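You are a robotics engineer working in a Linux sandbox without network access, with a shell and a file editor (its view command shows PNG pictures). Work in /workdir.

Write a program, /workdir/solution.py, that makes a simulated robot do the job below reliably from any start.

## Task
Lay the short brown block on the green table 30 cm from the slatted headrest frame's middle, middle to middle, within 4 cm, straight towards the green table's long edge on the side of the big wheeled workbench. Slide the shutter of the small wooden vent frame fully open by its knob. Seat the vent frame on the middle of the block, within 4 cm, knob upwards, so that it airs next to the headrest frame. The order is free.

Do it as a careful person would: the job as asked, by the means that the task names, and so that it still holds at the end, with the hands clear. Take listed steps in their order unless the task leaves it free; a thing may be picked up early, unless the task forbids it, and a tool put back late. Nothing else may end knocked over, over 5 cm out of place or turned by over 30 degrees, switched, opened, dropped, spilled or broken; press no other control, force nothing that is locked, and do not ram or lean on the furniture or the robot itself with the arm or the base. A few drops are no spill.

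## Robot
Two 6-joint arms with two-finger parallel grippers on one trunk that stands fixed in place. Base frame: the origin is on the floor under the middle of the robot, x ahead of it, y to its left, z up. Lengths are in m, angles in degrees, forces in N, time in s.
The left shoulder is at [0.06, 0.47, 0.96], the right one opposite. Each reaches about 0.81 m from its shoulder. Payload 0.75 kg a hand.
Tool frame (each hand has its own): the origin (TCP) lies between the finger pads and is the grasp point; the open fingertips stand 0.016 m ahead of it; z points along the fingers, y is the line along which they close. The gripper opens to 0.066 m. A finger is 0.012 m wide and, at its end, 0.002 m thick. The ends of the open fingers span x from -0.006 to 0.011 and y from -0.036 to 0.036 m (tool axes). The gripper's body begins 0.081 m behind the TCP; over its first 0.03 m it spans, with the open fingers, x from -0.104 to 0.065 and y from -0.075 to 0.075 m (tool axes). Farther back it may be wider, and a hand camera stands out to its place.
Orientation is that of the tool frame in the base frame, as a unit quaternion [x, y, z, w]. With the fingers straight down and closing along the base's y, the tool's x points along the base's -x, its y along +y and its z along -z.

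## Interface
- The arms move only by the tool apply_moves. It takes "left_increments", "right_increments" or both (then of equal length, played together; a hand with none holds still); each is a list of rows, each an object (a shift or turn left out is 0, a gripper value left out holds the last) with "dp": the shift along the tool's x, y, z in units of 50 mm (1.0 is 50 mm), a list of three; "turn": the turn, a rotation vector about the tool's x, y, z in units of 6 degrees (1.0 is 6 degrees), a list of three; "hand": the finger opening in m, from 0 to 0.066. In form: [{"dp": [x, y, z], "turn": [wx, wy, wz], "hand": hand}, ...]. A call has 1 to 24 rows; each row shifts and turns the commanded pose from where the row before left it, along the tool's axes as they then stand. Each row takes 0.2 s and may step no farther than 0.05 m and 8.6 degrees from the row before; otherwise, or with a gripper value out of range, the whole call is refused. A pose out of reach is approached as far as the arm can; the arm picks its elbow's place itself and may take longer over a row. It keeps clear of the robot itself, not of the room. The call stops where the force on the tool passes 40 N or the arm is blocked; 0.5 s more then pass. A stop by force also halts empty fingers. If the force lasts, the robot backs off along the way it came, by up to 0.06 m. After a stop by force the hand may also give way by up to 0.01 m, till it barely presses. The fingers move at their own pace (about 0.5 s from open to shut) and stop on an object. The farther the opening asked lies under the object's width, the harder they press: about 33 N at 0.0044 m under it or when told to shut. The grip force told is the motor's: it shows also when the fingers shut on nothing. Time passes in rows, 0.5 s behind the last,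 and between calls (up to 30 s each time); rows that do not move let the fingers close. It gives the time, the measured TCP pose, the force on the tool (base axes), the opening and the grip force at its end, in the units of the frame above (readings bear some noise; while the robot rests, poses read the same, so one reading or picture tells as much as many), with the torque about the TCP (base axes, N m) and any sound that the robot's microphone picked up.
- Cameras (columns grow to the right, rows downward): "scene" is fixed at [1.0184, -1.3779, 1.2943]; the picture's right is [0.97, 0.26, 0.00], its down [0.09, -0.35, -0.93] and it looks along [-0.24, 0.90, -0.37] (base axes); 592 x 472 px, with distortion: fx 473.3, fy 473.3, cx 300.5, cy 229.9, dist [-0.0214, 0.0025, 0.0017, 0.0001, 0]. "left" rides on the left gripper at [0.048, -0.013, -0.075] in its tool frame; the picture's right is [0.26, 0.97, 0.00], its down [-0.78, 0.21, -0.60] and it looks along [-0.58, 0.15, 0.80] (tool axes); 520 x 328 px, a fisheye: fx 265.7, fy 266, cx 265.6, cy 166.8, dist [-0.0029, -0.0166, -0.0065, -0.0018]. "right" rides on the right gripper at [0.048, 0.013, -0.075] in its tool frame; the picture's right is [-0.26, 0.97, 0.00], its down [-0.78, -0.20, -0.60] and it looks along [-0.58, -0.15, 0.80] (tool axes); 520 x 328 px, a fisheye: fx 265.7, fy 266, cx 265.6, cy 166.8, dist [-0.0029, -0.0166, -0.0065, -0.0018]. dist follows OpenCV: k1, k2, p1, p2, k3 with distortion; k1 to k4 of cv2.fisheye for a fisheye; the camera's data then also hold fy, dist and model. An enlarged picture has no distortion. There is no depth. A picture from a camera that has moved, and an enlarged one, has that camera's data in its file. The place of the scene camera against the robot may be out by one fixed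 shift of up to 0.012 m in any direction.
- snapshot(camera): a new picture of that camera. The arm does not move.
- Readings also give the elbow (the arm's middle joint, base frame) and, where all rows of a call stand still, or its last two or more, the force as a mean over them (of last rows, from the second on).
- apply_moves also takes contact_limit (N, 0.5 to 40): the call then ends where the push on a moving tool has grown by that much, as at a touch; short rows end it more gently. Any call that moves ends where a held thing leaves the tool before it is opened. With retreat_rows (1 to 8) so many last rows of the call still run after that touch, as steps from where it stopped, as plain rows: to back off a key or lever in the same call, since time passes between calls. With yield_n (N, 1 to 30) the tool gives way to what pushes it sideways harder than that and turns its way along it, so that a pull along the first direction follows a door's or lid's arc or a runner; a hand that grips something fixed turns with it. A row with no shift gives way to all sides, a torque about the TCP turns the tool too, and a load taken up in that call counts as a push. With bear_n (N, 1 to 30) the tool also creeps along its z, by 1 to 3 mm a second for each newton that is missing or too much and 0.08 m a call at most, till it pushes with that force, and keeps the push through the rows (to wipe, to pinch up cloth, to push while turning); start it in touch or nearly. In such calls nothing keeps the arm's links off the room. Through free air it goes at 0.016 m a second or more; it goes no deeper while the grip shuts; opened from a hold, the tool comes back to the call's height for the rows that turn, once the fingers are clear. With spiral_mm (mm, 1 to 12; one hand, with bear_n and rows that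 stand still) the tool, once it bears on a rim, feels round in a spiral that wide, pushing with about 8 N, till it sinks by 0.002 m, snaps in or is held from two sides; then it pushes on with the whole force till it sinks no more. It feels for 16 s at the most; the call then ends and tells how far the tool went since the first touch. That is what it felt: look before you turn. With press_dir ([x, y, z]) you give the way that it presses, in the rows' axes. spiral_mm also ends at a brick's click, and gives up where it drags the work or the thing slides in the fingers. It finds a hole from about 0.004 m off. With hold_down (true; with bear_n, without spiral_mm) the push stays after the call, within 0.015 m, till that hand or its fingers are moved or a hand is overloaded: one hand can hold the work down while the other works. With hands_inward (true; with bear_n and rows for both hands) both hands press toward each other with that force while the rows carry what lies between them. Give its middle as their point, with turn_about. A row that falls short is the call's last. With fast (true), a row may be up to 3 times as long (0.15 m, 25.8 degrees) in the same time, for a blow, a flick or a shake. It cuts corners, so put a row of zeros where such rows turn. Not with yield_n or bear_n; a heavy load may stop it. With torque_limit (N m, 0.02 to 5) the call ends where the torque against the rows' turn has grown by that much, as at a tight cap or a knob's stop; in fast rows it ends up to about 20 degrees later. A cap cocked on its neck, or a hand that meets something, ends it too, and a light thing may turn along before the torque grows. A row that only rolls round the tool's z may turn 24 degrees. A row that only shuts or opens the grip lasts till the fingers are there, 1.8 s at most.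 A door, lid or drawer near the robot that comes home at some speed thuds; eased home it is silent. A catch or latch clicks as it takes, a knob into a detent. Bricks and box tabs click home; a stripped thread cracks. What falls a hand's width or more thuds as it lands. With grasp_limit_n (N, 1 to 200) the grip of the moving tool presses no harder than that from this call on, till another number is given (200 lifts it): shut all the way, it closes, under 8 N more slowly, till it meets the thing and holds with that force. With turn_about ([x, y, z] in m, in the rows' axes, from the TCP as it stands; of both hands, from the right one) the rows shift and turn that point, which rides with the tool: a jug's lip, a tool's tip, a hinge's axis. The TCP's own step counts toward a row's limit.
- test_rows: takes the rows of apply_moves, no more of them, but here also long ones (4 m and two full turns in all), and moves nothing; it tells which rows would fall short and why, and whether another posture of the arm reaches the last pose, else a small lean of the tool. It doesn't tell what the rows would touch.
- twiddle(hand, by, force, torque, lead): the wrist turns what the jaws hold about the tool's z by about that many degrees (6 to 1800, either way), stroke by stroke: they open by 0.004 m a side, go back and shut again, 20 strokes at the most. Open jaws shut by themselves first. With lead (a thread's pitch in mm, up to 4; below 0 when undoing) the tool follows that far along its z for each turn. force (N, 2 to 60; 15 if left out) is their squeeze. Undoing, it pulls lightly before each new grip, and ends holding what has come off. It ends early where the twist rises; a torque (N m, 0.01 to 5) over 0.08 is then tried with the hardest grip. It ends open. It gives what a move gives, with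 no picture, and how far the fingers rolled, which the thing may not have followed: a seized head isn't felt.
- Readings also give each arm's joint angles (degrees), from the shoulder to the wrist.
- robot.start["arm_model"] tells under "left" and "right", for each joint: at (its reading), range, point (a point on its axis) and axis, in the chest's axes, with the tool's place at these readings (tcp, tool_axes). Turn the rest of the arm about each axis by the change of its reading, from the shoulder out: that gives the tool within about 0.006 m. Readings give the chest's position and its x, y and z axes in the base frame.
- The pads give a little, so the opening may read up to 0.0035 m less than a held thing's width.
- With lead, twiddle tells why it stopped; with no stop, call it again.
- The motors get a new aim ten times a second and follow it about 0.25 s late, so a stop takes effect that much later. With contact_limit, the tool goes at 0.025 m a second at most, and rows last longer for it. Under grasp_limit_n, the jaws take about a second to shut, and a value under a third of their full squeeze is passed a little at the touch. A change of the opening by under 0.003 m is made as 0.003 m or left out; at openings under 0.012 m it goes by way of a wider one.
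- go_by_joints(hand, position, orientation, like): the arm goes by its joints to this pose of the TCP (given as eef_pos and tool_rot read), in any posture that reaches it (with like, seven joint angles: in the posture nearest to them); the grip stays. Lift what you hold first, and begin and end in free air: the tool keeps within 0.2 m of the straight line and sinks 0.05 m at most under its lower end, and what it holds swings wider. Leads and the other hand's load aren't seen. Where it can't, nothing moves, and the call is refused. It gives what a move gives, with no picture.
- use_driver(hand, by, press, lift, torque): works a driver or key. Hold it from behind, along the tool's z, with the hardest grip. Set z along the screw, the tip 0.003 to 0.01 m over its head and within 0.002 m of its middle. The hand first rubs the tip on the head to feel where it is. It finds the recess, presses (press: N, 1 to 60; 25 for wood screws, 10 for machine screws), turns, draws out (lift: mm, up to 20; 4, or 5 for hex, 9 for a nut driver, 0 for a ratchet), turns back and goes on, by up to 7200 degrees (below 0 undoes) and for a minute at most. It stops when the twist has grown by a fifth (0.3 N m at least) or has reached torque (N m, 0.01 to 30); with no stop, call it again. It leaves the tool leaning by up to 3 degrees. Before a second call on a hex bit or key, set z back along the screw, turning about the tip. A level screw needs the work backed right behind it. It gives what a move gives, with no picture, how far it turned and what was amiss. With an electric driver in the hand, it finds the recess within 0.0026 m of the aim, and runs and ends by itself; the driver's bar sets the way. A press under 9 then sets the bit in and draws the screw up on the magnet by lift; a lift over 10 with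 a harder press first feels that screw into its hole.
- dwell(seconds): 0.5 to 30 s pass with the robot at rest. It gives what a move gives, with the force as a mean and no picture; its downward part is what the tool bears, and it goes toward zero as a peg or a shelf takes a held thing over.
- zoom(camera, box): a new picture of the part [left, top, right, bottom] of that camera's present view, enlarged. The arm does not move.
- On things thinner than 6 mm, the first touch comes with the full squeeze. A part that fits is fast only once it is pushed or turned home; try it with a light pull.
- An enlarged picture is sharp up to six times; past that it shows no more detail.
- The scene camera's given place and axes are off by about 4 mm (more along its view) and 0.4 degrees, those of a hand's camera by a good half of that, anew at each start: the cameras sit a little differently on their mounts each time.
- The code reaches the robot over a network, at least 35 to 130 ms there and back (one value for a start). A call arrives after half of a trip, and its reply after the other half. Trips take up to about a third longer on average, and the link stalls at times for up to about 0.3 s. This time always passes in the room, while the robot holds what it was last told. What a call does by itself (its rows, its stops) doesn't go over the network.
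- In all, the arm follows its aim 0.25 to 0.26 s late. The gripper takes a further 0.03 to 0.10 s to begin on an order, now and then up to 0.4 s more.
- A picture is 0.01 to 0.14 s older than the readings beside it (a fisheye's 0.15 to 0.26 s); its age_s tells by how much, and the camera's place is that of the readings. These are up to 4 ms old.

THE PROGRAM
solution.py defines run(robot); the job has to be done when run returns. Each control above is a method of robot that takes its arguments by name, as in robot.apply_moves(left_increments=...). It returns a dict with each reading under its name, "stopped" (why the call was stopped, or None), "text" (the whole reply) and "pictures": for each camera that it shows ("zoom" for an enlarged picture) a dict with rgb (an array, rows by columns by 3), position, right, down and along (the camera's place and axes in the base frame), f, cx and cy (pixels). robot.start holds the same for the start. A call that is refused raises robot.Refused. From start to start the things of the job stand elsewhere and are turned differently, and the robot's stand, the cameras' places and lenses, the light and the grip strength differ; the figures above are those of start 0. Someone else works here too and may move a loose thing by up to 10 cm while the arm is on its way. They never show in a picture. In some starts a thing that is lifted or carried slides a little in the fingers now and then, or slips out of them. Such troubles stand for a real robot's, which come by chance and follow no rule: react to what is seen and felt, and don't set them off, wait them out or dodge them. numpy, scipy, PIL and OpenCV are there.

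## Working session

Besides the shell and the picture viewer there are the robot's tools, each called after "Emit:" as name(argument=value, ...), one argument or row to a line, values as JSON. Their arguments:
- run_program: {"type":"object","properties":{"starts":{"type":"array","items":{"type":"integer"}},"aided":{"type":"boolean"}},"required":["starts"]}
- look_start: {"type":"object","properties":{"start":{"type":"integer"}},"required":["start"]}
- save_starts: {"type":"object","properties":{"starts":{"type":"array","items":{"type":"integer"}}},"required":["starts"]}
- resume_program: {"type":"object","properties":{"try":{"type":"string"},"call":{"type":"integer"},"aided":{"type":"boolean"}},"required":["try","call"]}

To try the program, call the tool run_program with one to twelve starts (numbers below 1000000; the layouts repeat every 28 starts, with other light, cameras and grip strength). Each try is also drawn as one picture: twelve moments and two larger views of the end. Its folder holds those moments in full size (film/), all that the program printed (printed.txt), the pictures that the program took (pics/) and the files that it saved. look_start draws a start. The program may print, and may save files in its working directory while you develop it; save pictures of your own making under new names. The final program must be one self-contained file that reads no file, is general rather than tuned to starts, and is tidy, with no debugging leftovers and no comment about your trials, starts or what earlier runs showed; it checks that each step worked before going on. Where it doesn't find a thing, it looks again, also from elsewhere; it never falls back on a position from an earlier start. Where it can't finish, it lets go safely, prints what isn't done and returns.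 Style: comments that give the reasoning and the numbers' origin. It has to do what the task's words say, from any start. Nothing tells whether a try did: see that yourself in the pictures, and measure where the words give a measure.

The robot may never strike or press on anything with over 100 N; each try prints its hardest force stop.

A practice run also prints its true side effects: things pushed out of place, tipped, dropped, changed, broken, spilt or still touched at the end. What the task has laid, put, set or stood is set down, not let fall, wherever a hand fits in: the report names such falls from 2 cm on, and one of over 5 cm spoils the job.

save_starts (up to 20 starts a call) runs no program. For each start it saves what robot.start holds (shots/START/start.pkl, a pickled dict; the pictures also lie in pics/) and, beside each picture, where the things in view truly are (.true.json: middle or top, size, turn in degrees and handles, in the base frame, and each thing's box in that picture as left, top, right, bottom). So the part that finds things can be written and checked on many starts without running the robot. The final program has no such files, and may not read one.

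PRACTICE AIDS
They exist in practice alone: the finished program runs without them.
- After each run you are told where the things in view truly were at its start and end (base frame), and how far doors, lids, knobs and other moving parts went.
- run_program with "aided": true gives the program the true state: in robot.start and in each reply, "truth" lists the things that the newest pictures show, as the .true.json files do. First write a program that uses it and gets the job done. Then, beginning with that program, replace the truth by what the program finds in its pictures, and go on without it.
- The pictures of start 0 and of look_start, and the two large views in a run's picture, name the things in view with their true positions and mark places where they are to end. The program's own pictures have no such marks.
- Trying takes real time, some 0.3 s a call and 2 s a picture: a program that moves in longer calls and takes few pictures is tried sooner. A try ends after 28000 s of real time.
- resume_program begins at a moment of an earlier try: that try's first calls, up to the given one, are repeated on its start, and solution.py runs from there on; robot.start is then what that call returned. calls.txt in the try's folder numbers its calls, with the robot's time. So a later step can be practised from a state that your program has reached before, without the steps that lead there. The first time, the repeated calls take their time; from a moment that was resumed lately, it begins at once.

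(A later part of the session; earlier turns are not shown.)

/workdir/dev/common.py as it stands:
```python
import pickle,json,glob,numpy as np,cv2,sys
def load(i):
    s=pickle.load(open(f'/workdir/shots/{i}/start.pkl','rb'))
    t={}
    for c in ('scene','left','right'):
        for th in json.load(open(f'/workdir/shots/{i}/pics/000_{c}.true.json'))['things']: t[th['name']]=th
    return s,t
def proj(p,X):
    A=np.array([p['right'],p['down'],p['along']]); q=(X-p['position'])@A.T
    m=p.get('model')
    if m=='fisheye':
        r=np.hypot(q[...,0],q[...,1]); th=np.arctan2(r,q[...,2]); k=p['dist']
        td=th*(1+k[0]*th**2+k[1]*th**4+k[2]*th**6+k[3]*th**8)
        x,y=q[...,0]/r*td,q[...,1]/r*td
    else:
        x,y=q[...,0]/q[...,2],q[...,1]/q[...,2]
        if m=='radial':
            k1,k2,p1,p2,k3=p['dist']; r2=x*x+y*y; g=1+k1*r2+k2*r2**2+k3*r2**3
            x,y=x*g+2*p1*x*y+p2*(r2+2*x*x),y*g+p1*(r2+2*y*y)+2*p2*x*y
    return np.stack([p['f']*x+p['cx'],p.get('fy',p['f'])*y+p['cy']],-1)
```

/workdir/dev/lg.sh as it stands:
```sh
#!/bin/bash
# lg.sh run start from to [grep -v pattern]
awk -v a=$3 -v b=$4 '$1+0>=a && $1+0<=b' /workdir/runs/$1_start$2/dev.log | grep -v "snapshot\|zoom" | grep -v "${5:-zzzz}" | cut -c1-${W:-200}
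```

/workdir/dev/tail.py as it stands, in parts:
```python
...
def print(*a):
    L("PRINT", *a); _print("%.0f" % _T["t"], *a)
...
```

View /workdir/runs/019_start19/film.png

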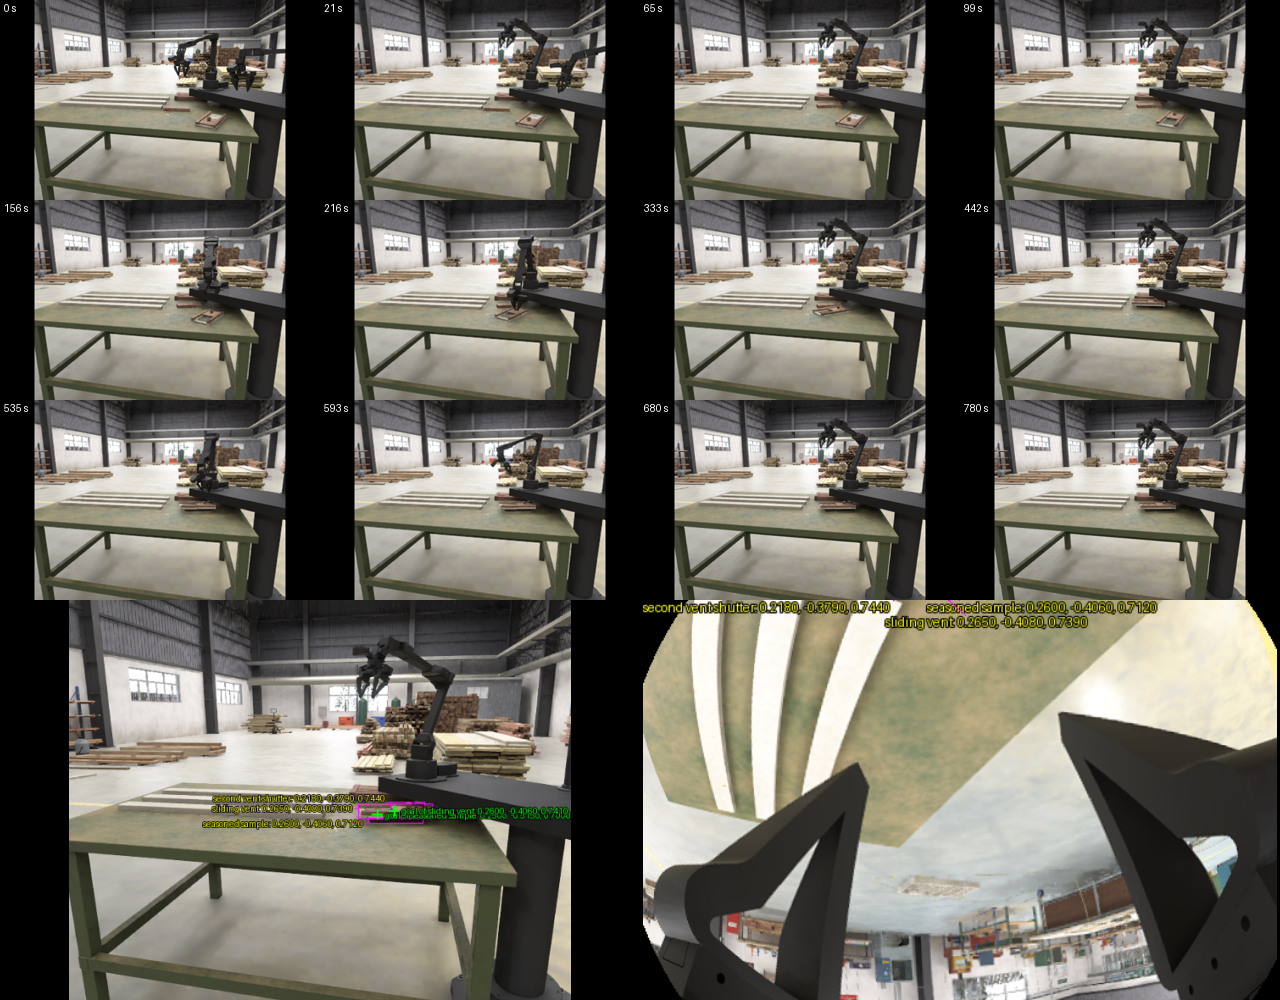

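```bash
cd /workdir && W=190 dev/lg.sh 019 19 180 400 "near\|settle\|meet True\|headrest" | grep -v "gap 0.0[56]\|gap 0.0  " | cut -c1-190
```

```text
 180.2 scene_fit vent vent [ 0.3034 -0.3302  0.6987] yaw -164.1 tilt 0.2 slide 0.1095 sup 0.99 shown 0.83 TRUE [0.319, -0.309, 0.714] yaw -164.0 tilt 0 0.1095
 180.2 scene_fit block block [ 0.2465 -0.5223  0.703 ] yaw 154.8 tilt 0.2 slide 0.0000 sup 1.00 shown 0.80 TRUE [0.252, -0.512, 0.712] yaw 154.0 tilt 0 
 180.2 PRINT Opening the shutter with the right hand.
 180.2 PLAN r tilt -24 at [48. -0. 41.] yaw 180 via 0 dyaw 0 to [ 0.2857 -0.3338  0.7   ] q [[29.0, 30.0, 123.0, 8.0, 52.0, 8.0], [30.0, 28.0, 127.0, 9.0, 49.0, 8.0]]
 186.2 meet False bias [ 0.1 -0.4  0.2 -1.3 -0.7 -0.5] offset [-16.6 -16.   -1.6] tool in thing [42.3 -0.1 79.2] TRUE [0.389, -0.33, 0.714] yaw -163.0 tilt 0 0.108
 186.2 PRINT Trouble: the vent is not where it was seen.
 193.5 scene_fit vent vent [ 0.375  -0.3493  0.6992] yaw -163.1 tilt 0.2 slide 0.1083 sup 0.97 shown 0.89 TRUE [0.389, -0.33, 0.714] yaw -163.0 tilt 0 0.108
 193.5 scene_fit block block [ 0.246  -0.5229  0.7028] yaw 155.0 tilt 0.2 slide 0.0000 sup 1.00 shown 0.74 TRUE [0.252, -0.512, 0.712] yaw 154.0 tilt 0 
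 193.5 PRINT Opening the shutter with the right hand.
 193.5 PLAN r tilt 0 at [48. -0. 41.] yaw 180 via 0 dyaw 0 to [ 0.3554 -0.3543  0.7   ] q [[23.0, 24.0, 129.0, 1.0, 28.0, 7.0], [24.0, 22.0, 134.0, 1.0, 25.0, 8.0]]
 206.2    #182 r 3 rows [0.3442, -0.3448, 0.7409] F [-2.6, -2.1, 7.7] gap 0.021  
 207.2    #183 r 2 rows [0.3461, -0.3442, 0.7409] F [-7.9, -5.6, 16.1] gap 0.021  
 208.1    #184 r 2 rows [0.3492, -0.3436, 0.7398] F [-6.9, -6.8, 19.5] gap 0.021  
 209.1    #185 r 2 rows [0.3495, -0.3435, 0.7383] F [-5.4, -3.1, 18.2] gap 0.021  
 210.0    #186 r 2 rows [0.3522, -0.3427, 0.7381] F [-5.3, -6.1, 25.9] gap 0.021  
 211.0    #187 r 2 rows [0.3547, -0.3421, 0.738] F [-6.9, -6.3, 32.0] gap 0.021  
 211.0 bear_down depth 15 z - start -2.8 push 32.0
 212.1    #188 r 3 rows [0.3449, -0.3452, 0.738] F [9.9, 0.1, 21.1] gap 0.021  
 213.1    #189 r 2 rows [0.3386, -0.3471, 0.7383] F [10.6, 1.5, 21.6] gap 0.021  
 214.1    #190 r 2 rows [0.3362, -0.348, 0.7382] F [17.6, 3.1, 14.6] gap 0.021  
 215.0    #191 r 2 rows [0.3293, -0.3486, 0.7384] F [17.9, 5.1, 14.3] gap 0.021  
 216.2    #192 r 3 rows [0.3296, -0.3483, 0.7384] F [8.2, 3.3, -6.0] gap 0.021  
 223.8 scene_fit vent vent [ 0.3668 -0.3518  0.6987] yaw -162.4 tilt 0.2 slide 0.1157 sup 0.99 shown 0.91 TRUE [0.382, -0.331, 0.714] yaw -162.0 tilt 0 0.1149
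 223.8 scene_fit block block [ 0.245  -0.5242  0.7024] yaw 155.1 tilt 0.2 slide 0.0000 sup 1.00 shown 0.71 TRUE [0.252, -0.512, 0.712] yaw 154.0 tilt 0 
 223.8 PRINT Carrying the vent with the right hand.
 223.8 PLAN r tilt -24 at [54. -2. 41.] yaw -150 via 0 dyaw -57 to [ 0.2442 -0.5314  0.725 ] q [[29.0, 33.0, 115.0, -8.0, 56.0, -11.0], [-6.0, 16.0, 145.0, 4.0, 44.0, 3.0]]
 235.6    #210 r 3 rows [0.3293, -0.3477, 0.7405] F [-10.4, -6.3, 7.0] gap 0.021  
 237.4    #211 r 5 rows [0.3213, -0.3502, 0.7761] F [4.2, 2.8, -0.4] gap 0.0 stopped in row 5 (right hand): the held thing left the tool; the commanded pose is now the measured one ['stopped
 237.4 PRINT Trouble: the vent slipped out of the fingers.
 244.1 scene_fit vent vent [ 0.3617 -0.3474  0.699 ] yaw -163.5 tilt 0.3 slide 0.1081 sup 0.98 shown 0.86 TRUE [0.376, -0.328, 0.714] yaw -163.0 tilt 0 0.1079
 244.1 scene_fit block block [ 0.2458 -0.5232  0.7027] yaw 155.0 tilt 0.2 slide 0.0000 sup 1.00 shown 0.72 TRUE [0.252, -0.512, 0.712] yaw 154.0 tilt 0 
 244.1 PRINT Opening the shutter with the right hand.
 244.1 PLAN r tilt -12 at [47.  2. 42.] yaw 150 via 0 dyaw 0 to [ 0.3422 -0.3521  0.7   ] q [[20.0, 27.0, 123.0, 12.0, 41.0, 25.0], [20.0, 25.0, 128.0, 12.0, 38.0, 24.0]]
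 255.8    #229 r 3 rows [0.3309, -0.344, 0.7419] F [-7.0, -2.5, 6.5] gap 0.021  
 256.7    #230 r 2 rows [0.333, -0.3434, 0.7418] F [-8.1, -4.6, 14.8] gap 0.021  
 257.7    #231 r 2 rows [0.335, -0.3429, 0.7403] F [-7.6, -4.5, 19.2] gap 0.021  
 258.6    #232 r 2 rows [0.3363, -0.3423, 0.7392] F [-8.5, -5.1, 21.7] gap 0.021  
 259.6    #233 r 2 rows [0.3381, -0.3418, 0.7391] F [-8.1, -4.9, 27.2] gap 0.021  
 259.6 bear_down depth 12 z - start -2.7 push 27.2
 260.7    #234 r 3 rows [0.328, -0.3451, 0.739] F [10.2, 1.8, 16.5] gap 0.021  
 261.7    #235 r 2 rows [0.324, -0.3464, 0.7391] F [12.3, 3.7, 14.4] gap 0.021  
 262.6    #236 r 2 rows [0.3194, -0.3473, 0.739] F [17.2, 3.7, 12.4] gap 0.021  
 263.6    #237 r 2 rows [0.3129, -0.3493, 0.7388] F [17.7, 4.3, 12.3] gap 0.021  
 264.7    #238 r 3 rows [0.313, -0.349, 0.7388] F [9.5, 3.6, -3.0] gap 0.0213  
 273.4 scene_fit vent vent [ 0.3493 -0.3552  0.6992] yaw -162.2 tilt 0.2 slide 0.1160 sup 0.98 shown 0.89 TRUE [0.364, -0.336, 0.714] yaw -162.0 tilt 0 0.115
 273.4 scene_fit block block [ 0.2462 -0.5226  0.7029] yaw 154.9 tilt 0.2 slide 0.0000 sup 1.00 shown 0.72 TRUE [0.252, -0.512, 0.712] yaw 154.0 tilt 0 
 273.4 PRINT Carrying the vent with the right hand.
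 273.4 PLAN r tilt -24 at [55. -2. 41.] yaw -150 via 0 dyaw -58 to [ 0.2446 -0.5307  0.725 ] q [[30.0, 31.0, 119.0, -7.0, 54.0, -11.0], [-6.0, 16.0, 144.0, 4.0, 44.0, 2.0]]
 285.3    #256 r 3 rows [0.312, -0.3525, 0.7407] F [-3.7, -1.8, 6.6] gap 0.021  
 286.9    #257 r 5 rows [0.302, -0.3553, 0.7755] F [10.8, 5.3, -12.7] gap 0.021  
 286.9 held  [-57.4 -28.5  16.9] -> vent [ 0.34   -0.3578  0.7354] yaw -162.4 tilt 0.5 slide 0.1149 sup 0.98 shown 0.89 TRUE [0.354, -0.34, 0.748] yaw -162.0 tilt 0 0.1146
 287.9    #259 r 2 rows [0.3042, -0.3549, 0.7801] F [-3.1, -0.5, -12.9] gap 0.021  
 291.4    #261 r 13 rows [0.2778, -0.391, 0.7824] F [-1.5, -1.6, 0.6] gap 0.0 stopped in row 12 (right hand): the held thing left the tool; the commanded pose is now the measured one ['stopp
 291.4 PRINT Trouble: the vent slipped out of the fingers.
 299.0 scene_fit vent vent [ 0.3192 -0.3954  0.6982] yaw -178.6 tilt 0.1 slide 0.1130 sup 0.95 shown 0.76 TRUE [0.334, -0.373, 0.714] yaw -179.0 tilt 0 0.11
 299.0 scene_fit block block [ 0.2451 -0.5242  0.7025] yaw 154.7 tilt 0.2 slide 0.0000 sup 1.00 shown 0.53 TRUE [0.252, -0.512, 0.712] yaw 154.0 tilt 0 
 299.0 PRINT Carrying the vent with the right hand.
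 299.0 PLAN r tilt -24 at [52. -2. 41.] yaw -150 via 0 dyaw -42 to [ 0.2442 -0.5315  0.725 ] q [[25.0, 29.0, 125.0, -2.0, 51.0, -3.0], [-6.0, 17.0, 143.0, 4.0, 45.0, 3.0]]
 307.6    #277 r 3 rows [0.2823, -0.3738, 0.7696] F [4.6, 3.9, 2.4] gap 0.0497  
 309.4    #278 r 6 rows [0.282, -0.3722, 0.7425] F [-9.4, -4.0, 7.1] gap 0.0497  
 310.7    #279 r 3 rows [0.2831, -0.3717, 0.742] F [-2.4, -1.7, 5.3] gap 0.021  
 312.3    #280 r 5 rows [0.2732, -0.3727, 0.7783] F [10.9, 4.4, -12.7] gap 0.021  
 312.3 held  [-55.7 -26.7  19.3] -> vent [ 0.3112 -0.3923  0.7368] yaw -179.1 tilt 0.6 slide 0.1100 sup 0.95 shown 0.76 TRUE [0.324, -0.373, 0.75] yaw -180.0 tilt 0 0.1105
 313.3    #282 r 2 rows [0.275, -0.3736, 0.7821] F [-2.3, -0.6, -13.0] gap 0.021  
 316.0    #284 r 9 rows [0.2555, -0.4172, 0.7834] F [10.2, 3.5, -11.5] gap 0.021  
 316.0 held  [-55.6 -26.7  19.3] -> vent [ 0.2903 -0.4527  0.7415] yaw 163.3 tilt 0.6 slide 0.1100 sup 0.95 shown 0.76 TRUE [0.303, -0.434, 0.755] yaw 163.0 tilt 1 0.1105
 316.0 PRINT TEST: pretending that the block was moved
 316.0 PRINT Trouble: the block was moved.
 316.0 PRINT Trouble: the vent is taken back and set down.
 319.5    #287 r 13 rows [0.2848, -0.3742, 0.7839] F [-11.3, -4.3, 2.4] gap 0.0206  
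 321.6    #288 r 8 rows [0.2899, -0.3744, 0.7483] F [-9.6, -2.5, 5.9] gap 0.0206  
 322.6    #289 r 2 rows [0.2886, -0.3751, 0.7449] F [5.5, 0.9, 5.4] gap 0.0206  
 323.5    #290 r 2 rows [0.2876, -0.3745, 0.7428] F [5.8, 1.3, 10.3] gap 0.0206  
 324.5    #291 r 2 rows [0.2867, -0.3746, 0.7423] F [5.6, 0.0, 17.7] gap 0.0206  
 324.5 bear_down depth 9 z - start -5.5 push 17.7
 325.4    #292 r 2 rows [0.2841, -0.3744, 0.7421] F [10.3, 5.4, -3.0] gap 0.0206  
 333.3 scene_fit vent vent [ 0.3295 -0.395   0.7007] yaw 174.7 tilt 0.2 slide 0.1160 sup 0.93 shown 0.77 TRUE [0.339, -0.379, 0.714] yaw 174.0 tilt 0 0.1143
 333.3 scene_fit block block [ 0.2457 -0.5233  0.7027] yaw 154.8 tilt 0.1 slide 0.0000 sup 1.00 shown 0.50 TRUE [0.252, -0.512, 0.712] yaw 154.0 tilt 0 
 333.3 PRINT Carrying the vent with the right hand.
 333.3 PLAN r tilt -24 at [55. -2. 41.] yaw -150 via 0 dyaw -35 to [ 0.2444 -0.5311  0.725 ] q [[23.0, 30.0, 124.0, 1.0, 52.0, 0.0], [-5.0, 16.0, 144.0, 5.0, 45.0, 3.0]]
 345.2    #310 r 3 rows [0.2856, -0.3734, 0.7409] F [-8.1, -3.0, 5.4] gap 0.021  
 347.6    #311 r 5 rows [0.2756, -0.3725, 0.7786] F [-3.2, -2.2, -0.1] gap 0.0 stopped in row 5 (right hand): the held thing left the tool; the commanded pose is now the measured one ['stopp
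 347.6 PRINT Trouble: the vent slipped out of the fingers.
 354.1 scene_fit vent vent [ 0.3167 -0.3884  0.7015] yaw 173.9 tilt 0.2 slide 0.1140 sup 0.92 shown 0.76 TRUE [0.325, -0.375, 0.714] yaw 174.0 tilt 0 0.1132
 354.1 scene_fit block block [ 0.2458 -0.5232  0.7028] yaw 154.9 tilt 0.1 slide 0.0000 sup 1.00 shown 0.54 TRUE [0.252, -0.512, 0.712] yaw 154.0 tilt 0 
 354.1 PRINT Carrying the vent with the right hand.
 354.1 PLAN r tilt -24 at [53. -2. 41.] yaw -150 via 0 dyaw -34 to [ 0.2443 -0.5311  0.725 ] q [[25.0, 29.0, 126.0, 2.0, 50.0, 1.0], [-6.0, 16.0, 144.0, 4.0, 45.0, 3.0]]
 362.9    #327 r 3 rows [0.2739, -0.3673, 0.77] F [-2.6, -1.3, 4.5] gap 0.0497  
 364.6    #328 r 6 rows [0.2727, -0.3677, 0.741] F [-8.0, -5.0, 7.2] gap 0.0497  
 366.0    #329 r 3 rows [0.2738, -0.3675, 0.7406] F [-6.2, -3.6, 6.8] gap 0.0206  
 367.5    #330 r 5 rows [0.2647, -0.3667, 0.7779] F [11.0, 3.7, -13.4] gap 0.0206  
 367.5 held  [-56.4 -27.9  17.6] -> vent [ 0.3041 -0.3902  0.737 ] yaw 173.7 tilt 0.9 slide 0.1134 sup 0.92 shown 0.76 TRUE [0.316, -0.374, 0.75] yaw 174.0 tilt 1 0.1129
 370.3    #333 r 9 rows [0.2441, -0.4208, 0.7815] F [11.7, 3.1, -10.6] gap 0.0206  
 370.3 held  [-56.3 -27.9  17.8] -> vent [ 0.2788 -0.4597  0.7406] yaw 156.7 tilt 0.0 slide 0.1134 sup 0.92 shown 0.76 TRUE [0.291, -0.443, 0.754] yaw 157.0 tilt 1 0.1129
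 373.1    #336 r 9 rows [0.2201, -0.4772, 0.7805] F [12.1, 0.2, -11.0] gap 0.0206  
 373.1 held same [-56.3 -27.9  17.8] -> vent [ 0.246  -0.5296  0.7393] yaw 140.2 tilt 0.4 slide 0.1134 sup 0.92 shown 0.76 TRUE [0.258, -0.513, 0.753] yaw 140.0 tilt 1 0.1129
 374.6    #339 r 3 rows [0.223, -0.4824, 0.7747] F [-8.6, 3.1, 5.0] gap 0.0206  
 375.7    #340 r 3 rows [0.2212, -0.4803, 0.7689] F [0.5, -1.3, 5.7] gap 0.0206  
 376.7    #341 r 2 rows [0.2215, -0.4802, 0.766] F [5.3, -2.2, 7.0] gap 0.0206  
 377.6    #342 r 2 rows [0.2205, -0.479, 0.7651] F [5.2, -2.5, 17.6] gap 0.0206  
 377.6 bear_down depth 9 z - start -7.0 push 17.6
 378.6    #343 r 2 rows [0.2193, -0.4778, 0.7653] F [11.8, -2.9, -4.9] gap 0.0206  
 381.2    #344 r 3 rows [0.2191, -0.4778, 0.7653] F [-1.1, -0.9, -1.5] gap 0.0497  
 382.7    #345 r 5 rows [0.2198, -0.4784, 0.7982] F [1.4, 0.1, -12.4] gap 0.0497  
 384.4    #346 r 5 rows [0.2455, -0.4831, 0.8651] F [0.3, 1.5, -10.9] gap 0.0497  
 387.0 scene_fit vent vent [ 0.251  -0.5297  0.7136] yaw 139.5 tilt 12.2 slide 0.1134 sup 0.86 shown 0.41 TRUE [0.259, -0.516, 0.739] yaw 140.0 tilt 0 0.115
 387.0 PRINT Dragging the vent with the right hand.
 387.0 PLAN r tilt -7 at [ -7. -61.  43.] yaw -143 via 0 dyaw 0 to [ 0.3618 -0.4097  0.7   ] q [[-3.0, 12.0, 143.0, 1.0, 26.0, 0.0], [18.0, 30.0, 115.0, 1.0, 34.0, 0.0]]
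 396.5 meet False bias [ 0.2 -0.4  0.1 -1.4 -1.  -0.3] offset [-16.9 -15.   -1.4] tool in thing [ -7.9 -88.1 152.6] TRUE [0.259, -0.516, 0.739] yaw 140.0 tilt 0 0.115
 396.5 PRINT Trouble: the vent is not where it was seen.
```

```bash
cd /workdir && W=200 dev/lg.sh 019 19 384 560 "settle\|rows" | grep -v "headrest" | cut -c1-200; for r in 011 012 013; do echo == $r; grep PRINT runs/${r}_start19/dev.log | cut -c1-100;  grep PLAN runs/${r}_start19/dev.log | cut -c1-160; done
```

```text
 387.0   near vent [ 0.2478 -0.5336  0.7254] yaw 139.8 tilt 0.2 slide 0.1146 sup 0.79 shown 0.36
 387.0 scene_fit vent vent [ 0.251  -0.5297  0.7136] yaw 139.5 tilt 12.2 slide 0.1134 sup 0.86 shown 0.41 TRUE [0.259, -0.516, 0.739] yaw 140.0 tilt 0 0.115
 387.0   near block [ 0.2404 -0.5294  0.7004] yaw 154.1 tilt 0.0 slide 0.0000 sup 1.00 shown 0.33
 387.0 PRINT Dragging the vent with the right hand.
 387.0 PLAN r tilt -7 at [ -7. -61.  43.] yaw -143 via 0 dyaw 0 to [ 0.3618 -0.4097  0.7   ] q [[-3.0, 12.0, 143.0, 1.0, 26.0, 0.0], [18.0, 30.0, 115.0, 1.0, 34.0, 0.0]]
 396.5   near vent [ 0.2458 -0.534   0.7234] yaw 139.6 tilt 0.8 slide 0.1137 sup 0.89 shown 0.52
 396.5 meet False bias [ 0.2 -0.4  0.1 -1.4 -1.  -0.3] offset [-16.9 -15.   -1.4] tool in thing [ -7.9 -88.1 152.6] TRUE [0.259, -0.516, 0.739] yaw 140.0 tilt 0 0.115
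 396.5 PRINT Trouble: the vent is not where it was seen.
 418.9   near vent [ 0.2507 -0.5305  0.7134] yaw 139.8 tilt 12.2 slide 0.1134 sup 0.85 shown 0.41
 418.9 scene_fit vent vent [ 0.2507 -0.5305  0.7134] yaw 139.8 tilt 12.2 slide 0.1134 sup 0.85 shown 0.41 TRUE [0.259, -0.516, 0.739] yaw 140.0 tilt 0 0.115
 418.9   near block [ 0.2404 -0.5296  0.7005] yaw 154.7 tilt 0.0 slide 0.0000 sup 1.00 shown 0.35
 418.9 PRINT Dragging the vent with the right hand.
 418.9 PLAN r tilt -7 at [ -7. -61.  43.] yaw -143 via 0 dyaw 0 to [ 0.3618 -0.4097  0.7   ] q [[-3.0, 12.0, 143.0, 1.0, 26.0, 0.0], [18.0, 30.0, 115.0, 1.0, 34.0, 0.0]]
 427.0   near vent [ 0.2452 -0.53    0.7302] yaw 139.6 tilt 7.5 slide 0.1117 sup 0.93 shown 0.53
 427.0 meet True bias [-0.4 -0.6  0.4  4.4 -3.1 -4.8] offset [-24.4 -38.8 -14.4] tool in thing [-14.1 -74.6 140.9] TRUE [0.259, -0.516, 0.739] yaw 140.0 tilt 0 0.115
 428.5   near vent [ 0.2463 -0.5343  0.7121] yaw 139.3 tilt 12.2 slide 0.1139 sup 0.85 shown 0.44
 428.5 meet True bias [-0.2 -0.6  0.2  4.2 -3.1 -4.9] offset [-22.3 -34.7 -13.8] tool in thing [ -6.3 -80.6 100.9] TRUE [0.259, -0.516, 0.739] yaw 140.0 tilt 0 0.115
 431.0   near vent [ 0.251  -0.5343  0.7152] yaw 139.3 tilt 12.2 slide 0.1144 sup 0.82 shown 0.45
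 431.0 meet True bias [-0.1 -0.5  0.3  4.2 -3.3 -5.3] offset [-23.1 -31.4 -15.3] tool in thing [ -2.9 -71.9  77.2] TRUE [0.259, -0.516, 0.739] yaw 140.0 tilt 0 0.115
 433.2   near vent [ 0.2552 -0.5385  0.7031] yaw 139.8 tilt 0.2 slide 0.1200 sup 0.85 shown 0.48
 433.2 meet False bias [-0.1 -0.5  0.3  4.2 -3.3 -5.3] offset [-23.1 -31.4 -15.3] tool in thing [ -6.5 -67.7  70.1] TRUE [0.259, -0.516, 0.739] yaw 140.0 tilt 0 0.115
 433.2 PRINT Trouble: the vent is not where it was seen.
 456.3   near vent [ 0.2503 -0.5312  0.7132] yaw 139.9 tilt 12.2 slide 0.1144 sup 0.82 shown 0.38
 456.3 scene_fit vent vent [ 0.2553 -0.5297  0.7142] yaw 143.2 tilt 12.3 slide 0.1144 sup 0.81 shown 0.40 TRUE [0.259, -0.516, 0.739] yaw 140.0 tilt 0 0.115
 456.3   near block [ 0.2405 -0.5292  0.7003] yaw 154.7 tilt 0.0 slide 0.0000 sup 1.00 shown 0.32
 456.3 PRINT Dragging the vent with the right hand.
 456.3 PLAN r tilt -3 at [-64.  47.  43.] yaw -169 via 0 dyaw 0 to [ 0.256  -0.3456  0.7   ] q [[-25.0, 15.0, 140.0, -4.0, 28.0, 5.0], [19.0, 15.0, 141.0, -4.0, 27.0, 5.0]]
 466.2   near vent [ 0.2609 -0.5325  0.71  ] yaw 140.8 tilt 11.6 slide 0.1144 sup 0.94 shown 0.39
 466.2 meet True bias [ 0.  -0.6  0.3  5.2 -3.  -8.2] offset [-26.3 -33.6 -12.5] tool in thing [-63.7  20.2 154.8] TRUE [0.259, -0.516, 0.739] yaw 140.0 tilt 0 0.115
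 467.7   near vent [ 0.2511 -0.5373  0.7128] yaw 142.1 tilt 12.3 slide 0.1144 sup 0.91 shown 0.35
 467.7 meet True bias [ 0.4 -0.6  0.2  5.3 -2.9 -8.9] offset [-21.9 -27.8 -11.6] tool in thing [-63.5  24.5 100.7] TRUE [0.259, -0.516, 0.739] yaw 140.0 tilt 0 0.115
 469.0   near vent [ 0.2545 -0.5347  0.7133] yaw 142.8 tilt 12.2 slide 0.1144 sup 0.92 shown 0.38
 469.0 meet True bias [ 0.6 -0.6  0.3  5.5 -2.7 -9.2] offset [-20.7 -24.7 -10.9] tool in thing [-61.9  34.4  79.8] TRUE [0.259, -0.516, 0.739] yaw 140.0 tilt 0 0.115
 470.1   near vent [ 0.2557 -0.5322  0.7143] yaw 143.0 tilt 12.2 slide 0.1144 sup 0.88 shown 0.40
 470.1 meet True bias [ 0.6 -0.6  0.3  5.8 -2.6 -9.6] offset [-20.5 -24.1 -11.1] tool in thing [-61.3  40.2  70.4] TRUE [0.259, -0.516, 0.739] yaw 140.0 tilt 0 0.115
 476.7 bear_down depth 6 z - start -1.1 push 30.2
 502.9   near vent [ 0.2526 -0.3843  0.7074] yaw 153.5 tilt 0.1 slide 0.1144 sup 0.32 shown 0.57
 502.9 scene_fit vent None TRUE [0.265, -0.408, 0.739] yaw 147.0 tilt 0 0.113
 517.8   near vent [ 0.2535 -0.3945  0.6992] yaw 153.8 tilt 0.9 slide 0.0895 sup 0.46 shown 0.76
 517.8 hand_fit vent vent [ 0.2227 -0.38    0.7165] yaw 154.8 tilt 8.5 slide 0.1128 sup 0.93 shown 0.74 TRUE [0.265, -0.408, 0.739] yaw 147.0 tilt 0 0.113
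 525.0   near block [ 0.2033 -0.5428  0.6998] yaw 144.0 tilt 0.0 slide 0.0000 sup 0.39 shown 0.44
 525.0 PRINT Carrying the vent with the right hand.
 525.0 PLAN r tilt -12 at [52. -2. 42.] yaw -150 via 0 dyaw 0 to [ 0.256  -0.3456  0.7   ] q [[29.0, 11.0, 146.0, 17.0, 40.0, 14.0], [39.0, 20.0, 137.0, 6.0, 37.0, 34.0]]
 529.9   near vent [ 0.2453 -0.3869  0.7111] yaw 152.4 tilt 7.4 slide 0.1141 sup 0.90 shown 0.65
 529.9 meet True bias [  1.2  -0.4   0.8   6.1  -0.4 -11.5] offset [-25.2 -17.2  -4.3] tool in thing [ 56.4 -12.1 157.7] TRUE [0.265, -0.408, 0.739] yaw 147.0 tilt 0 0.113
 531.4   near vent [ 0.2351 -0.3942  0.7151] yaw 153.8 tilt 8.3 slide 0.1186 sup 0.85 shown 0.46
 531.4 meet False bias [  1.2  -0.4   0.8   6.1  -0.4 -11.5] offset [-25.2 -17.2  -4.3] tool in thing [ 49.5  -6.8 102.3] TRUE [0.265, -0.408, 0.739] yaw 147.0 tilt 0 0.113
 531.4 PRINT Trouble: the vent is not where it was seen.
 539.1   near vent [ 0.2732 -0.3527  0.7167] yaw 149.2 tilt 0.1 slide 0.0000 sup 0.36 shown 0.63
 539.1 scene_fit vent None TRUE [0.265, -0.408, 0.739] yaw 147.0 tilt 0 0.113
 554.1   near vent [ 0.2151 -0.3803  0.7124] yaw 157.5 tilt 8.9 slide 0.1141 sup 0.57 shown 0.69
 554.1 hand_fit vent vent [ 0.1929 -0.3742  0.7236] yaw 157.4 tilt 9.7 slide 0.1118 sup 0.78 shown 0.66 TRUE [0.265, -0.408, 0.739] yaw 147.0 tilt 0 0.113
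== 011
== 012
  30.8 PRINT Carrying the block with the right hand.
  67.3 PRINT Opening the shutter with the right hand.
 103.0 PRINT Carrying the vent with the right hand.
 237.5 PRINT Opening the shutter with the right hand.
 240.2 PRINT Trouble: the vent is not where it was seen.
 371.1 PRINT Opening the shutter with the right hand.
 373.6 PRINT Trouble: the vent is not where it was seen.
 467.1 PRINT Opening the shutter with the right hand.
 480.6 PRINT Trouble: the hand can't get over the vent.
 727.7 PRINT Trouble: the headrest can't be found.
 729.0 PRINT Not done: open the shutter.
  30.8 PLAN r tilt -12 x -4 yaw 180 via 0 dyaw 30 to [ 0.2395 -0.5331  0.7   ] q [[-7.0, 35.0, 114.0, 10.0, 43.0, 27.0], [-13.0, 24.0, 144.0, -1.0, 25.0, 0.0]]
  67.3 PLAN r tilt 0 x -3 yaw 180 via 0 dyaw 0 to [ 0.2332 -0.2359  0.7   ] q [[42.0, 45.0, 85.0, 0.0, 52.0, 19.0], [48.0, 29.0, 118.0, 0.0, 34.0, 25.0]]
 103.0 PLAN r tilt -12 x -4 yaw 180 via 0 dyaw -35 to [ 0.2445 -0.5299  0.725 ] q [[45.0, 36.0, 105.0, 6.0, 51.0, 17.0], [-13.0, 9.0, 153.0, -0.0, 31.0, -1.0]]
 237.5 PLAN r tilt -12 x -4 yaw 180 via 0 dyaw 0 to [ 0.2024 -0.5238  0.725 ] q [[-12.0, 13.0, 145.0, -0.0, 35.0, -2.0], [-13.0, 8.0, 155.0, -1.0, 30.0, -2.0]]
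 371.1 PLAN r tilt -24 x -4 yaw 180 via 0 dyaw 0 to [ 0.1971 -0.5242  0.725 ] q [[-12.0, 20.0, 137.0, -0.0, 49.0, -1.0], [-13.0, 15.0, 148.0, -1.0, 42.0, -1.0]]
 467.1 PLAN r tilt -12 x 4 yaw -0 via 0 dyaw 0 to [ 0.2953 -0.5383  0.725 ] q [[-12.0, 17.0, 136.0, 0.0, 40.0, -1.0], [-12.0, 22.0, 126.0, 1.0, 45.0, -1.0]]
== 013
  27.7 PRINT Carrying the block with the right hand.
  61.4 PRINT Opening the shutter with the right hand.
  95.6 PRINT Carrying the vent with the right hand.
 112.8 PRINT Trouble: the vent slipped out of the fingers.
 119.5 PRINT Opening the shutter with the right hand.
 151.8 PRINT Carrying the vent with the right hand.
 190.4 PRINT The job is done.
  27.7 PLAN r tilt -24 at [-4. -0. 19.] yaw 180 via 0 dyaw 15 to [ 0.2394 -0.5333  0.7   ] q [[-10.0, 40.0, 105.0, 15.0, 57.0, 21.0], [-18.0, 29.0, 135.0, 5.0, 
  61.4 PLAN r tilt 0 at [-61.   0.  41.] yaw 180 via 0 dyaw 0 to [ 0.2332 -0.2359  0.7   ] q [[42.0, 45.0, 84.0, 1.0, 52.0, 19.0], [48.0, 29.0, 117.0, 1.0, 35.0
  95.6 PLAN r tilt -24 at [53.  0. 41.] yaw 180 via 0 dyaw -23 to [ 0.2504 -0.5298  0.725 ] q [[43.0, 42.0, 94.0, 8.0, 67.0, 12.0], [-10.0, 16.0, 145.0, -8.0, 4
 119.5 PLAN r tilt 0 at [47.  0. 41.] yaw 180 via 0 dyaw 0 to [ 0.3179 -0.234   0.7   ] q [[43.0, 28.0, 121.0, 1.0, 32.0, 15.0], [44.0, 25.0, 126.0, 1.0, 30.0, 
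 151.8 PLAN r tilt -24 at [53.  0. 41.] yaw 180 via 0 dyaw -25 to [ 0.2507 -0.5293  0.725 ] q [[41.0, 38.0, 104.0, 6.0, 62.0, 8.0], [-10.0, 16.0, 145.0, -8.0, 4grep: runs/011_start19/dev.log: No such file or directory
grep: runs/011_start19/dev.log: No such file or directory
```

```bash
cd /workdir && cat dev/fits.py; grep -n "#34[6-9]\|#35[0-2]" runs/019_start19/dev.log | cut -c1-150; ls runs/019_start19/pics | sed -n '1,5p'; ls runs/019_start19/pics | wc -l; cat dev/t9.py
```

```text
import sys,pickle,cv2,numpy as np
run,start=sys.argv[1:3]; want=sys.argv[3:]
P=pickle.load(open(f'/workdir/runs/{run}_start{start}/fits.pkl','rb'))
if not want: print([t for t,_ in P]); sys.exit()
ims=[cv2.resize(cv2.imdecode(b,1),(520,380),interpolation=cv2.INTER_AREA) for t,b in P if t[1:] in want]
c=3 if len(ims)>4 else 2
ims+=[ims[0]*0]*(-len(ims)%c)
cv2.imwrite('/workdir/view/a.png',np.vstack([np.hstack(ims[k:k+c]) for k in range(0,len(ims),c)]))
645: 384.4    #346 r 5 rows [0.2455, -0.4831, 0.8651] F [0.3, 1.5, -10.9] gap 0.0497  
646: 387.0    #347 r 10 rows [0.3518, -0.471, 1.1793] F [2.0, -0.5, -9.2] gap 0.0658  
647: 387.0    #348 zoom {'camera': 'scene', 'box': [314, 189, 424, 277]}
650: 387.0    #349 zoom {'camera': 'scene', 'box': [297, 193, 429, 298]}
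653: 387.0    #350 zoom {'camera': 'scene', 'box': [299, 200, 430, 304]}
657: 396.5    #351 r 10 rows [0.306, -0.4768, 0.8811] F [0.7, 2.0, 7.3] gap 0.0658  
658: 396.5    #352 snapshot {'camera': 'right'}
000_left.json
000_left.png
000_right.json
000_right.png
000_scene.json
478
# replay the scene fits of the vent from a run's pictures, after a test drop
from lib import *
import re
def pic(path):
    j=json.load(open(path[:-4]+'.json')); j['rgb']=cv2.imread(path)[:,:,::-1]; return j
def parse(l,name):
    m=re.search(name+r' \[([^\]]*)\] yaw (\S+) tilt \S+ slide (\S+)',l); p=np.array(m[1].split(),float); return Thing(name,lying(p,float(m[2]),p[2]),float(m[3]))
ims=[]
for run in sys.argv[1:]:
    pics=sorted(f for f in glob.glob(f'/workdir/runs/{run}/pics/*.png') if not f.split('/')[-1].startswith('000'))
    k=-1; last={}; armed=False; first=None; zs=[]
    for l in open(f'/workdir/runs/{run}/dev.log'):
        if re.search(r'#\d+ (zoom|snapshot)',l): k+=1
        if 'scene_fit' in l and 'None' not in l:
            n=l.split()[2]
            if n!='vent': last[n]=at_rest(parse(l,n)); 
            if n=='block':
                t=np.array(eval(re.search(r'TRUE (\[.*?\])',l)[1])); off=(last[n].pose.pos-t)[:2]
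            if n=='headrest': first=k+1
        if ' held ' in l and 'vent' in l: e=parse(l,'vent'); last['vent']=e.at(lying(e.pose.pos,e.pose.yaw))
        if 'TEST' in l: armed=True
        if armed and 'scene_fit vent' in l:
            # height error: from the first zoom of the run
            view=View(pic(pics[first])); he=HE if 0 else None
            S=Sight.__new__(Sight); S.things=dict(last); S.arms=[]
            others=[last['block'],last['headrest']]
            hv=View(pic(pics[first-1])); h=fit(hv,last['headrest'],last['headrest'].pose.pos,0.5,0.01)
            he=h.pose.pos[2]-hz; view.camera=view.camera.shifted(-he*UP)
            t0=time.time(); th=examine_near(view,last['vent'],0.12,others); s0=(round(th.support,2),round(hovering(th),3))
            if th.support<0.85 or abs(hovering(th))>0.006: th=max(th,examine_fallen(view,last['vent'],others),key=credit)
            t=np.array(eval(re.search(r'TRUE (\[.*?\])',l)[1]))
            print(run,'first',s0,'-> err',((th.pose([0,0,0.014])-t-[*off,0])*1e3).round(),'tilt %.1f sup %.2f shown %.2f hover %.3f  %.1fs'%(th.pose.tilt,th.support,th.shown,hovering(th),time.time()-t0),l[l.index('TRUE'):].strip(),flush=True)
            ims.append(cv2.resize(draw(view,[th]),(520,400)))
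        if 'scene_fit headrest' in l and 'None' not in l: hz=parse(l,'headrest').pose.pos[2]
ims=ims[:12]; ims+=[ims[0]*0]*(-len(ims)%3)
cv2.imwrite('/workdir/view/a.png',np.vstack([np.hstack(ims[k:k+3]) for k in range(0,len(ims),3)]))
```

```bash
cd /workdir && python3 dev/fits.py 019 19 349 352 102 ; cat dev/lib.py
```

```text
import glob,pickle,json,sys,time
for f in sorted(glob.glob('/workdir/parts/*.py')): exec(compile(open(f).read(),f,'exec'))
np.set_printoptions(precision=3,suppress=True,linewidth=190)
from common import load
NM={'seasoned sample':'block','sliding vent':'vent','cabin headrest':'headrest'}
def true_thing(t,name):
    k=[a for a,b in NM.items() if b==name][0]
    if k not in t: return None
    return Thing(name,lying(t[k]['centre'],t[k]['yaw']),t['second vent shutter']['now'] if name=='vent' else 0)
def draw(view,things,scale=1,color=(0,0,255),im=None):
    if im is None:
        im=cv2.resize(np.clip(view.rgb,0,255).astype(np.uint8)[:,:,::-1],None,fx=scale,fy=scale,interpolation=cv2.INTER_CUBIC)
    for th in things:
        pts=outline(th,view.camera.pos)[0]
        for u in view.project(th.pose(pts)):
            if abs(u).max()<3000: cv2.circle(im,(int(((u[0]+.5)*scale-.5)*16),int(((u[1]+.5)*scale-.5)*16)),16,color,-1,cv2.LINE_AA,4)
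    return im
def sheet(ims,cols,path,size=None):
    if size: ims=[cv2.resize(i,size,interpolation=cv2.INTER_AREA) for i in ims]
    ims=list(ims)+[ims[0]*0]*(-len(ims)%cols)
    cv2.imwrite(path,np.vstack([np.hstack(ims[k:k+cols]) for k in range(0,len(ims),cols)]))
```

View /workdir/view/a.png

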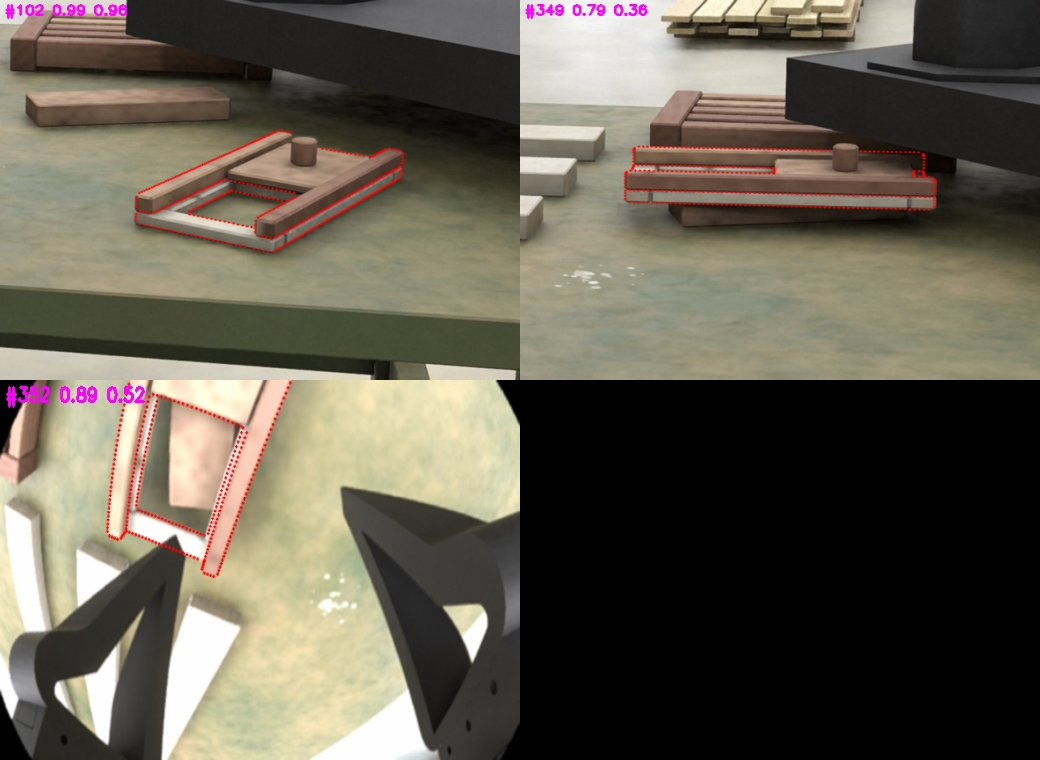

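```bash
cd /workdir && python3 - <<'E'
import glob,re,collections
rows=[]
for d in sorted(glob.glob('runs/01[3-9]_start*')):
    try: L=open(d+'/dev.log').read().split('\n')
    except: continue
    cur=None
    for l in L:
        if 'PRINT Carrying the' in l:
            cur=dict(run=d[5:],name=l.split()[4],slip=0,air=0,test=0,t0=None); rows.append(cur)
        elif 'PRINT Opening' in l or 'PRINT Dragging' in l: cur=None
        elif cur is not None:
            if 'PLAN' in l and 'tilt' not in cur:
                m=re.search(r'tilt (\S+) at (\[.*?\]) yaw (\S+)',l); cur['tilt']=int(m[1]); cur['yaw']=int(m[3])
            if 'TEST: letting' in l: cur['test']=1
            if 'left the tool' in l and not cur['test']: cur['slip']=1; cur['t1']=float(l.split()[0])
            if re.search(r'gap 0\.0(2|19|58|59|60)',l) and cur['t0'] is None and 'rows' in l: cur['t0']=float(l.split()[0])
            if 'bear_down' in l: cur['t1']=float(l.split()[0])
c=collections.defaultdict(lambda:[0,0,[]])
for r in rows:
    if r['t0'] is None: continue
    k=(r['name'],r['tilt']); c[k][0]+=1; c[k][1]+=r['slip']
    if r['slip']: c[k][2].append(r['run']+'(%.0fs)'%(r['t1']-r['t0']))
for k in sorted(c): print(k,c[k])
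print([ (r['run'],r['yaw'],r['slip']) for r in rows if r['name']=='vent' and r.get('tilt')==-24])
print([ (r['run'],r['name'],r['tilt'],r['slip']) for r in rows if r['run'].endswith(('t19','t27','t25','t47')) and r['t0']])
E
head -c 1500 runs/019_start19/calls.txt
```

```text
('block', -24) [6, 1, ['014_start27(5s)']]
('block', -12) [2, 0, []]
('block', 0) [5, 0, []]
('block', 12) [7, 1, ['016_start25(5s)']]
('block', 22) [11, 0, []]
('block', 30) [13, 0, []]
('block', 36) [8, 0, []]
('block', 41) [1, 0, []]
('vent', -24) [11, 6, ['013_start19(5s)', '019_start19(5s)', '019_start19(8s)', '019_start19(2s)', '019_start19(6s)', '019_start19(2s)']]
('vent', 0) [12, 0, []]
('vent', 12) [16, 0, []]
('vent', 22) [15, 0, []]
('vent', 30) [16, 0, []]
('vent', 36) [3, 0, []]
('vent', 41) [2, 0, []]
[('013_start19', 180, 1), ('013_start19', 180, 0), ('015_start18', -120, 0), ('016_start47', 180, 0), ('019_start19', -150, 1), ('019_start19', 180, 1), ('019_start19', -150, 1), ('019_start19', -150, 1), ('019_start19', -150, 0), ('019_start19', -150, 1), ('019_start19', -150, 0)]
[('013_start19', 'block', -24, 0), ('013_start19', 'vent', -24, 1), ('013_start19', 'vent', -24, 0), ('014_start27', 'block', -24, 1), ('014_start27', 'block', 12, 0), ('014_start27', 'vent', 0, 0), ('016_start25', 'block', 12, 1), ('016_start25', 'block', 0, 0), ('016_start25', 'vent', 0, 0), ('016_start47', 'block', -24, 0), ('016_start47', 'vent', -24, 0), ('017_start27', 'block', -24, 0), ('017_start27', 'vent', 0, 0), ('017_start27', 'vent', 0, 0), ('018_start27', 'block', -24, 0), ('018_start27', 'vent', 0, 0), ('018_start27', 'vent', 0, 0), ('019_start19', 'block', -24, 0), ('019_start19', 'vent', -24, 1), ('019_start19', 'vent', -24, 1), ('019_start19', 'vent', -24, 1), ('019_start19', 'vent', -24, 1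), ('019_start19', 'vent', -24, 0), ('019_start19', 'vent', -24, 1), ('019_start19', 'vent', -24, 0)]
1 4.5 s apply_moves
2 6.3 s apply_moves
3 6.3 s snapshot
4 7.5 s zoom
5 8.2 s zoom
6 8.7 s zoom
7 9.3 s zoom
8 9.9 s snapshot
9 12.3 s zoom
10 13.8 s snapshot
11 15.3 s zoom
12 15.7 s snapshot
13 20.8 s apply_moves
14 20.9 s snapshot
15 25.7 s apply_moves
16 27.9 s apply_moves
17 27.9 s snapshot
18 30.1 s apply_moves
19 30.2 s snapshot
20 31.8 s zoom
21 32.6 s zoom
22 33.5 s zoom
23 33.7 s zoom
24 37.6 s apply_moves
25 37.6 s snapshot
26 39.0 s apply_moves
27 39.0 s snapshot
28 40.2 s apply_moves
29 40.3 s snapshot
30 41.3 s apply_moves
31 41.3 s snapshot
32 43.1 s apply_moves
33 44.5 s apply_moves
34 45.6 s apply_moves
35 45.7 s snapshot
36 46.7 s apply_moves
37 49.1 s apply_moves
38 49.1 s snapshot
39 51.5 s apply_moves
40 51.6 s snapshot
41 52.8 s apply_moves
42 53.8 s apply_moves
43 54.7 s apply_moves
44 55.6 s apply_moves
45 56.6 s apply_moves
46 58.4 s apply_moves
47 59.9 s apply_moves
48 61.5 s apply_moves
49 65.1 s apply_moves
50 65.2 s zoom
51 65.6 s zoom
52 65.7 s zoom
53 68.9 s apply_moves
54 68.9 s snapshot
55 70.4 s apply_moves
56 70.4 s snapshot
57 71.6 s apply_moves
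58 71.7 s snapshot
59 72.7 s apply_moves
60 72.7 s snapshot
61 74.1 s apply_moves
62 75.9 s apply_moves
63 77.2 s apply_moves
64 78.2 s apply_moves
65 79.2 s apply_moves
66 80.1 s apply_moves
67 81.1 s apply_moves
68 82.0 s apply_moves
69 86.0 s apply_moves
70 87.0 s apply_moves
71 87.9 s apply_moves
72 88.9 s apply_moves
73 90.0 s apply_moves
74 92.2 s apply_moves
75 93.8 s apply_moves
76 95.3 s ap
```

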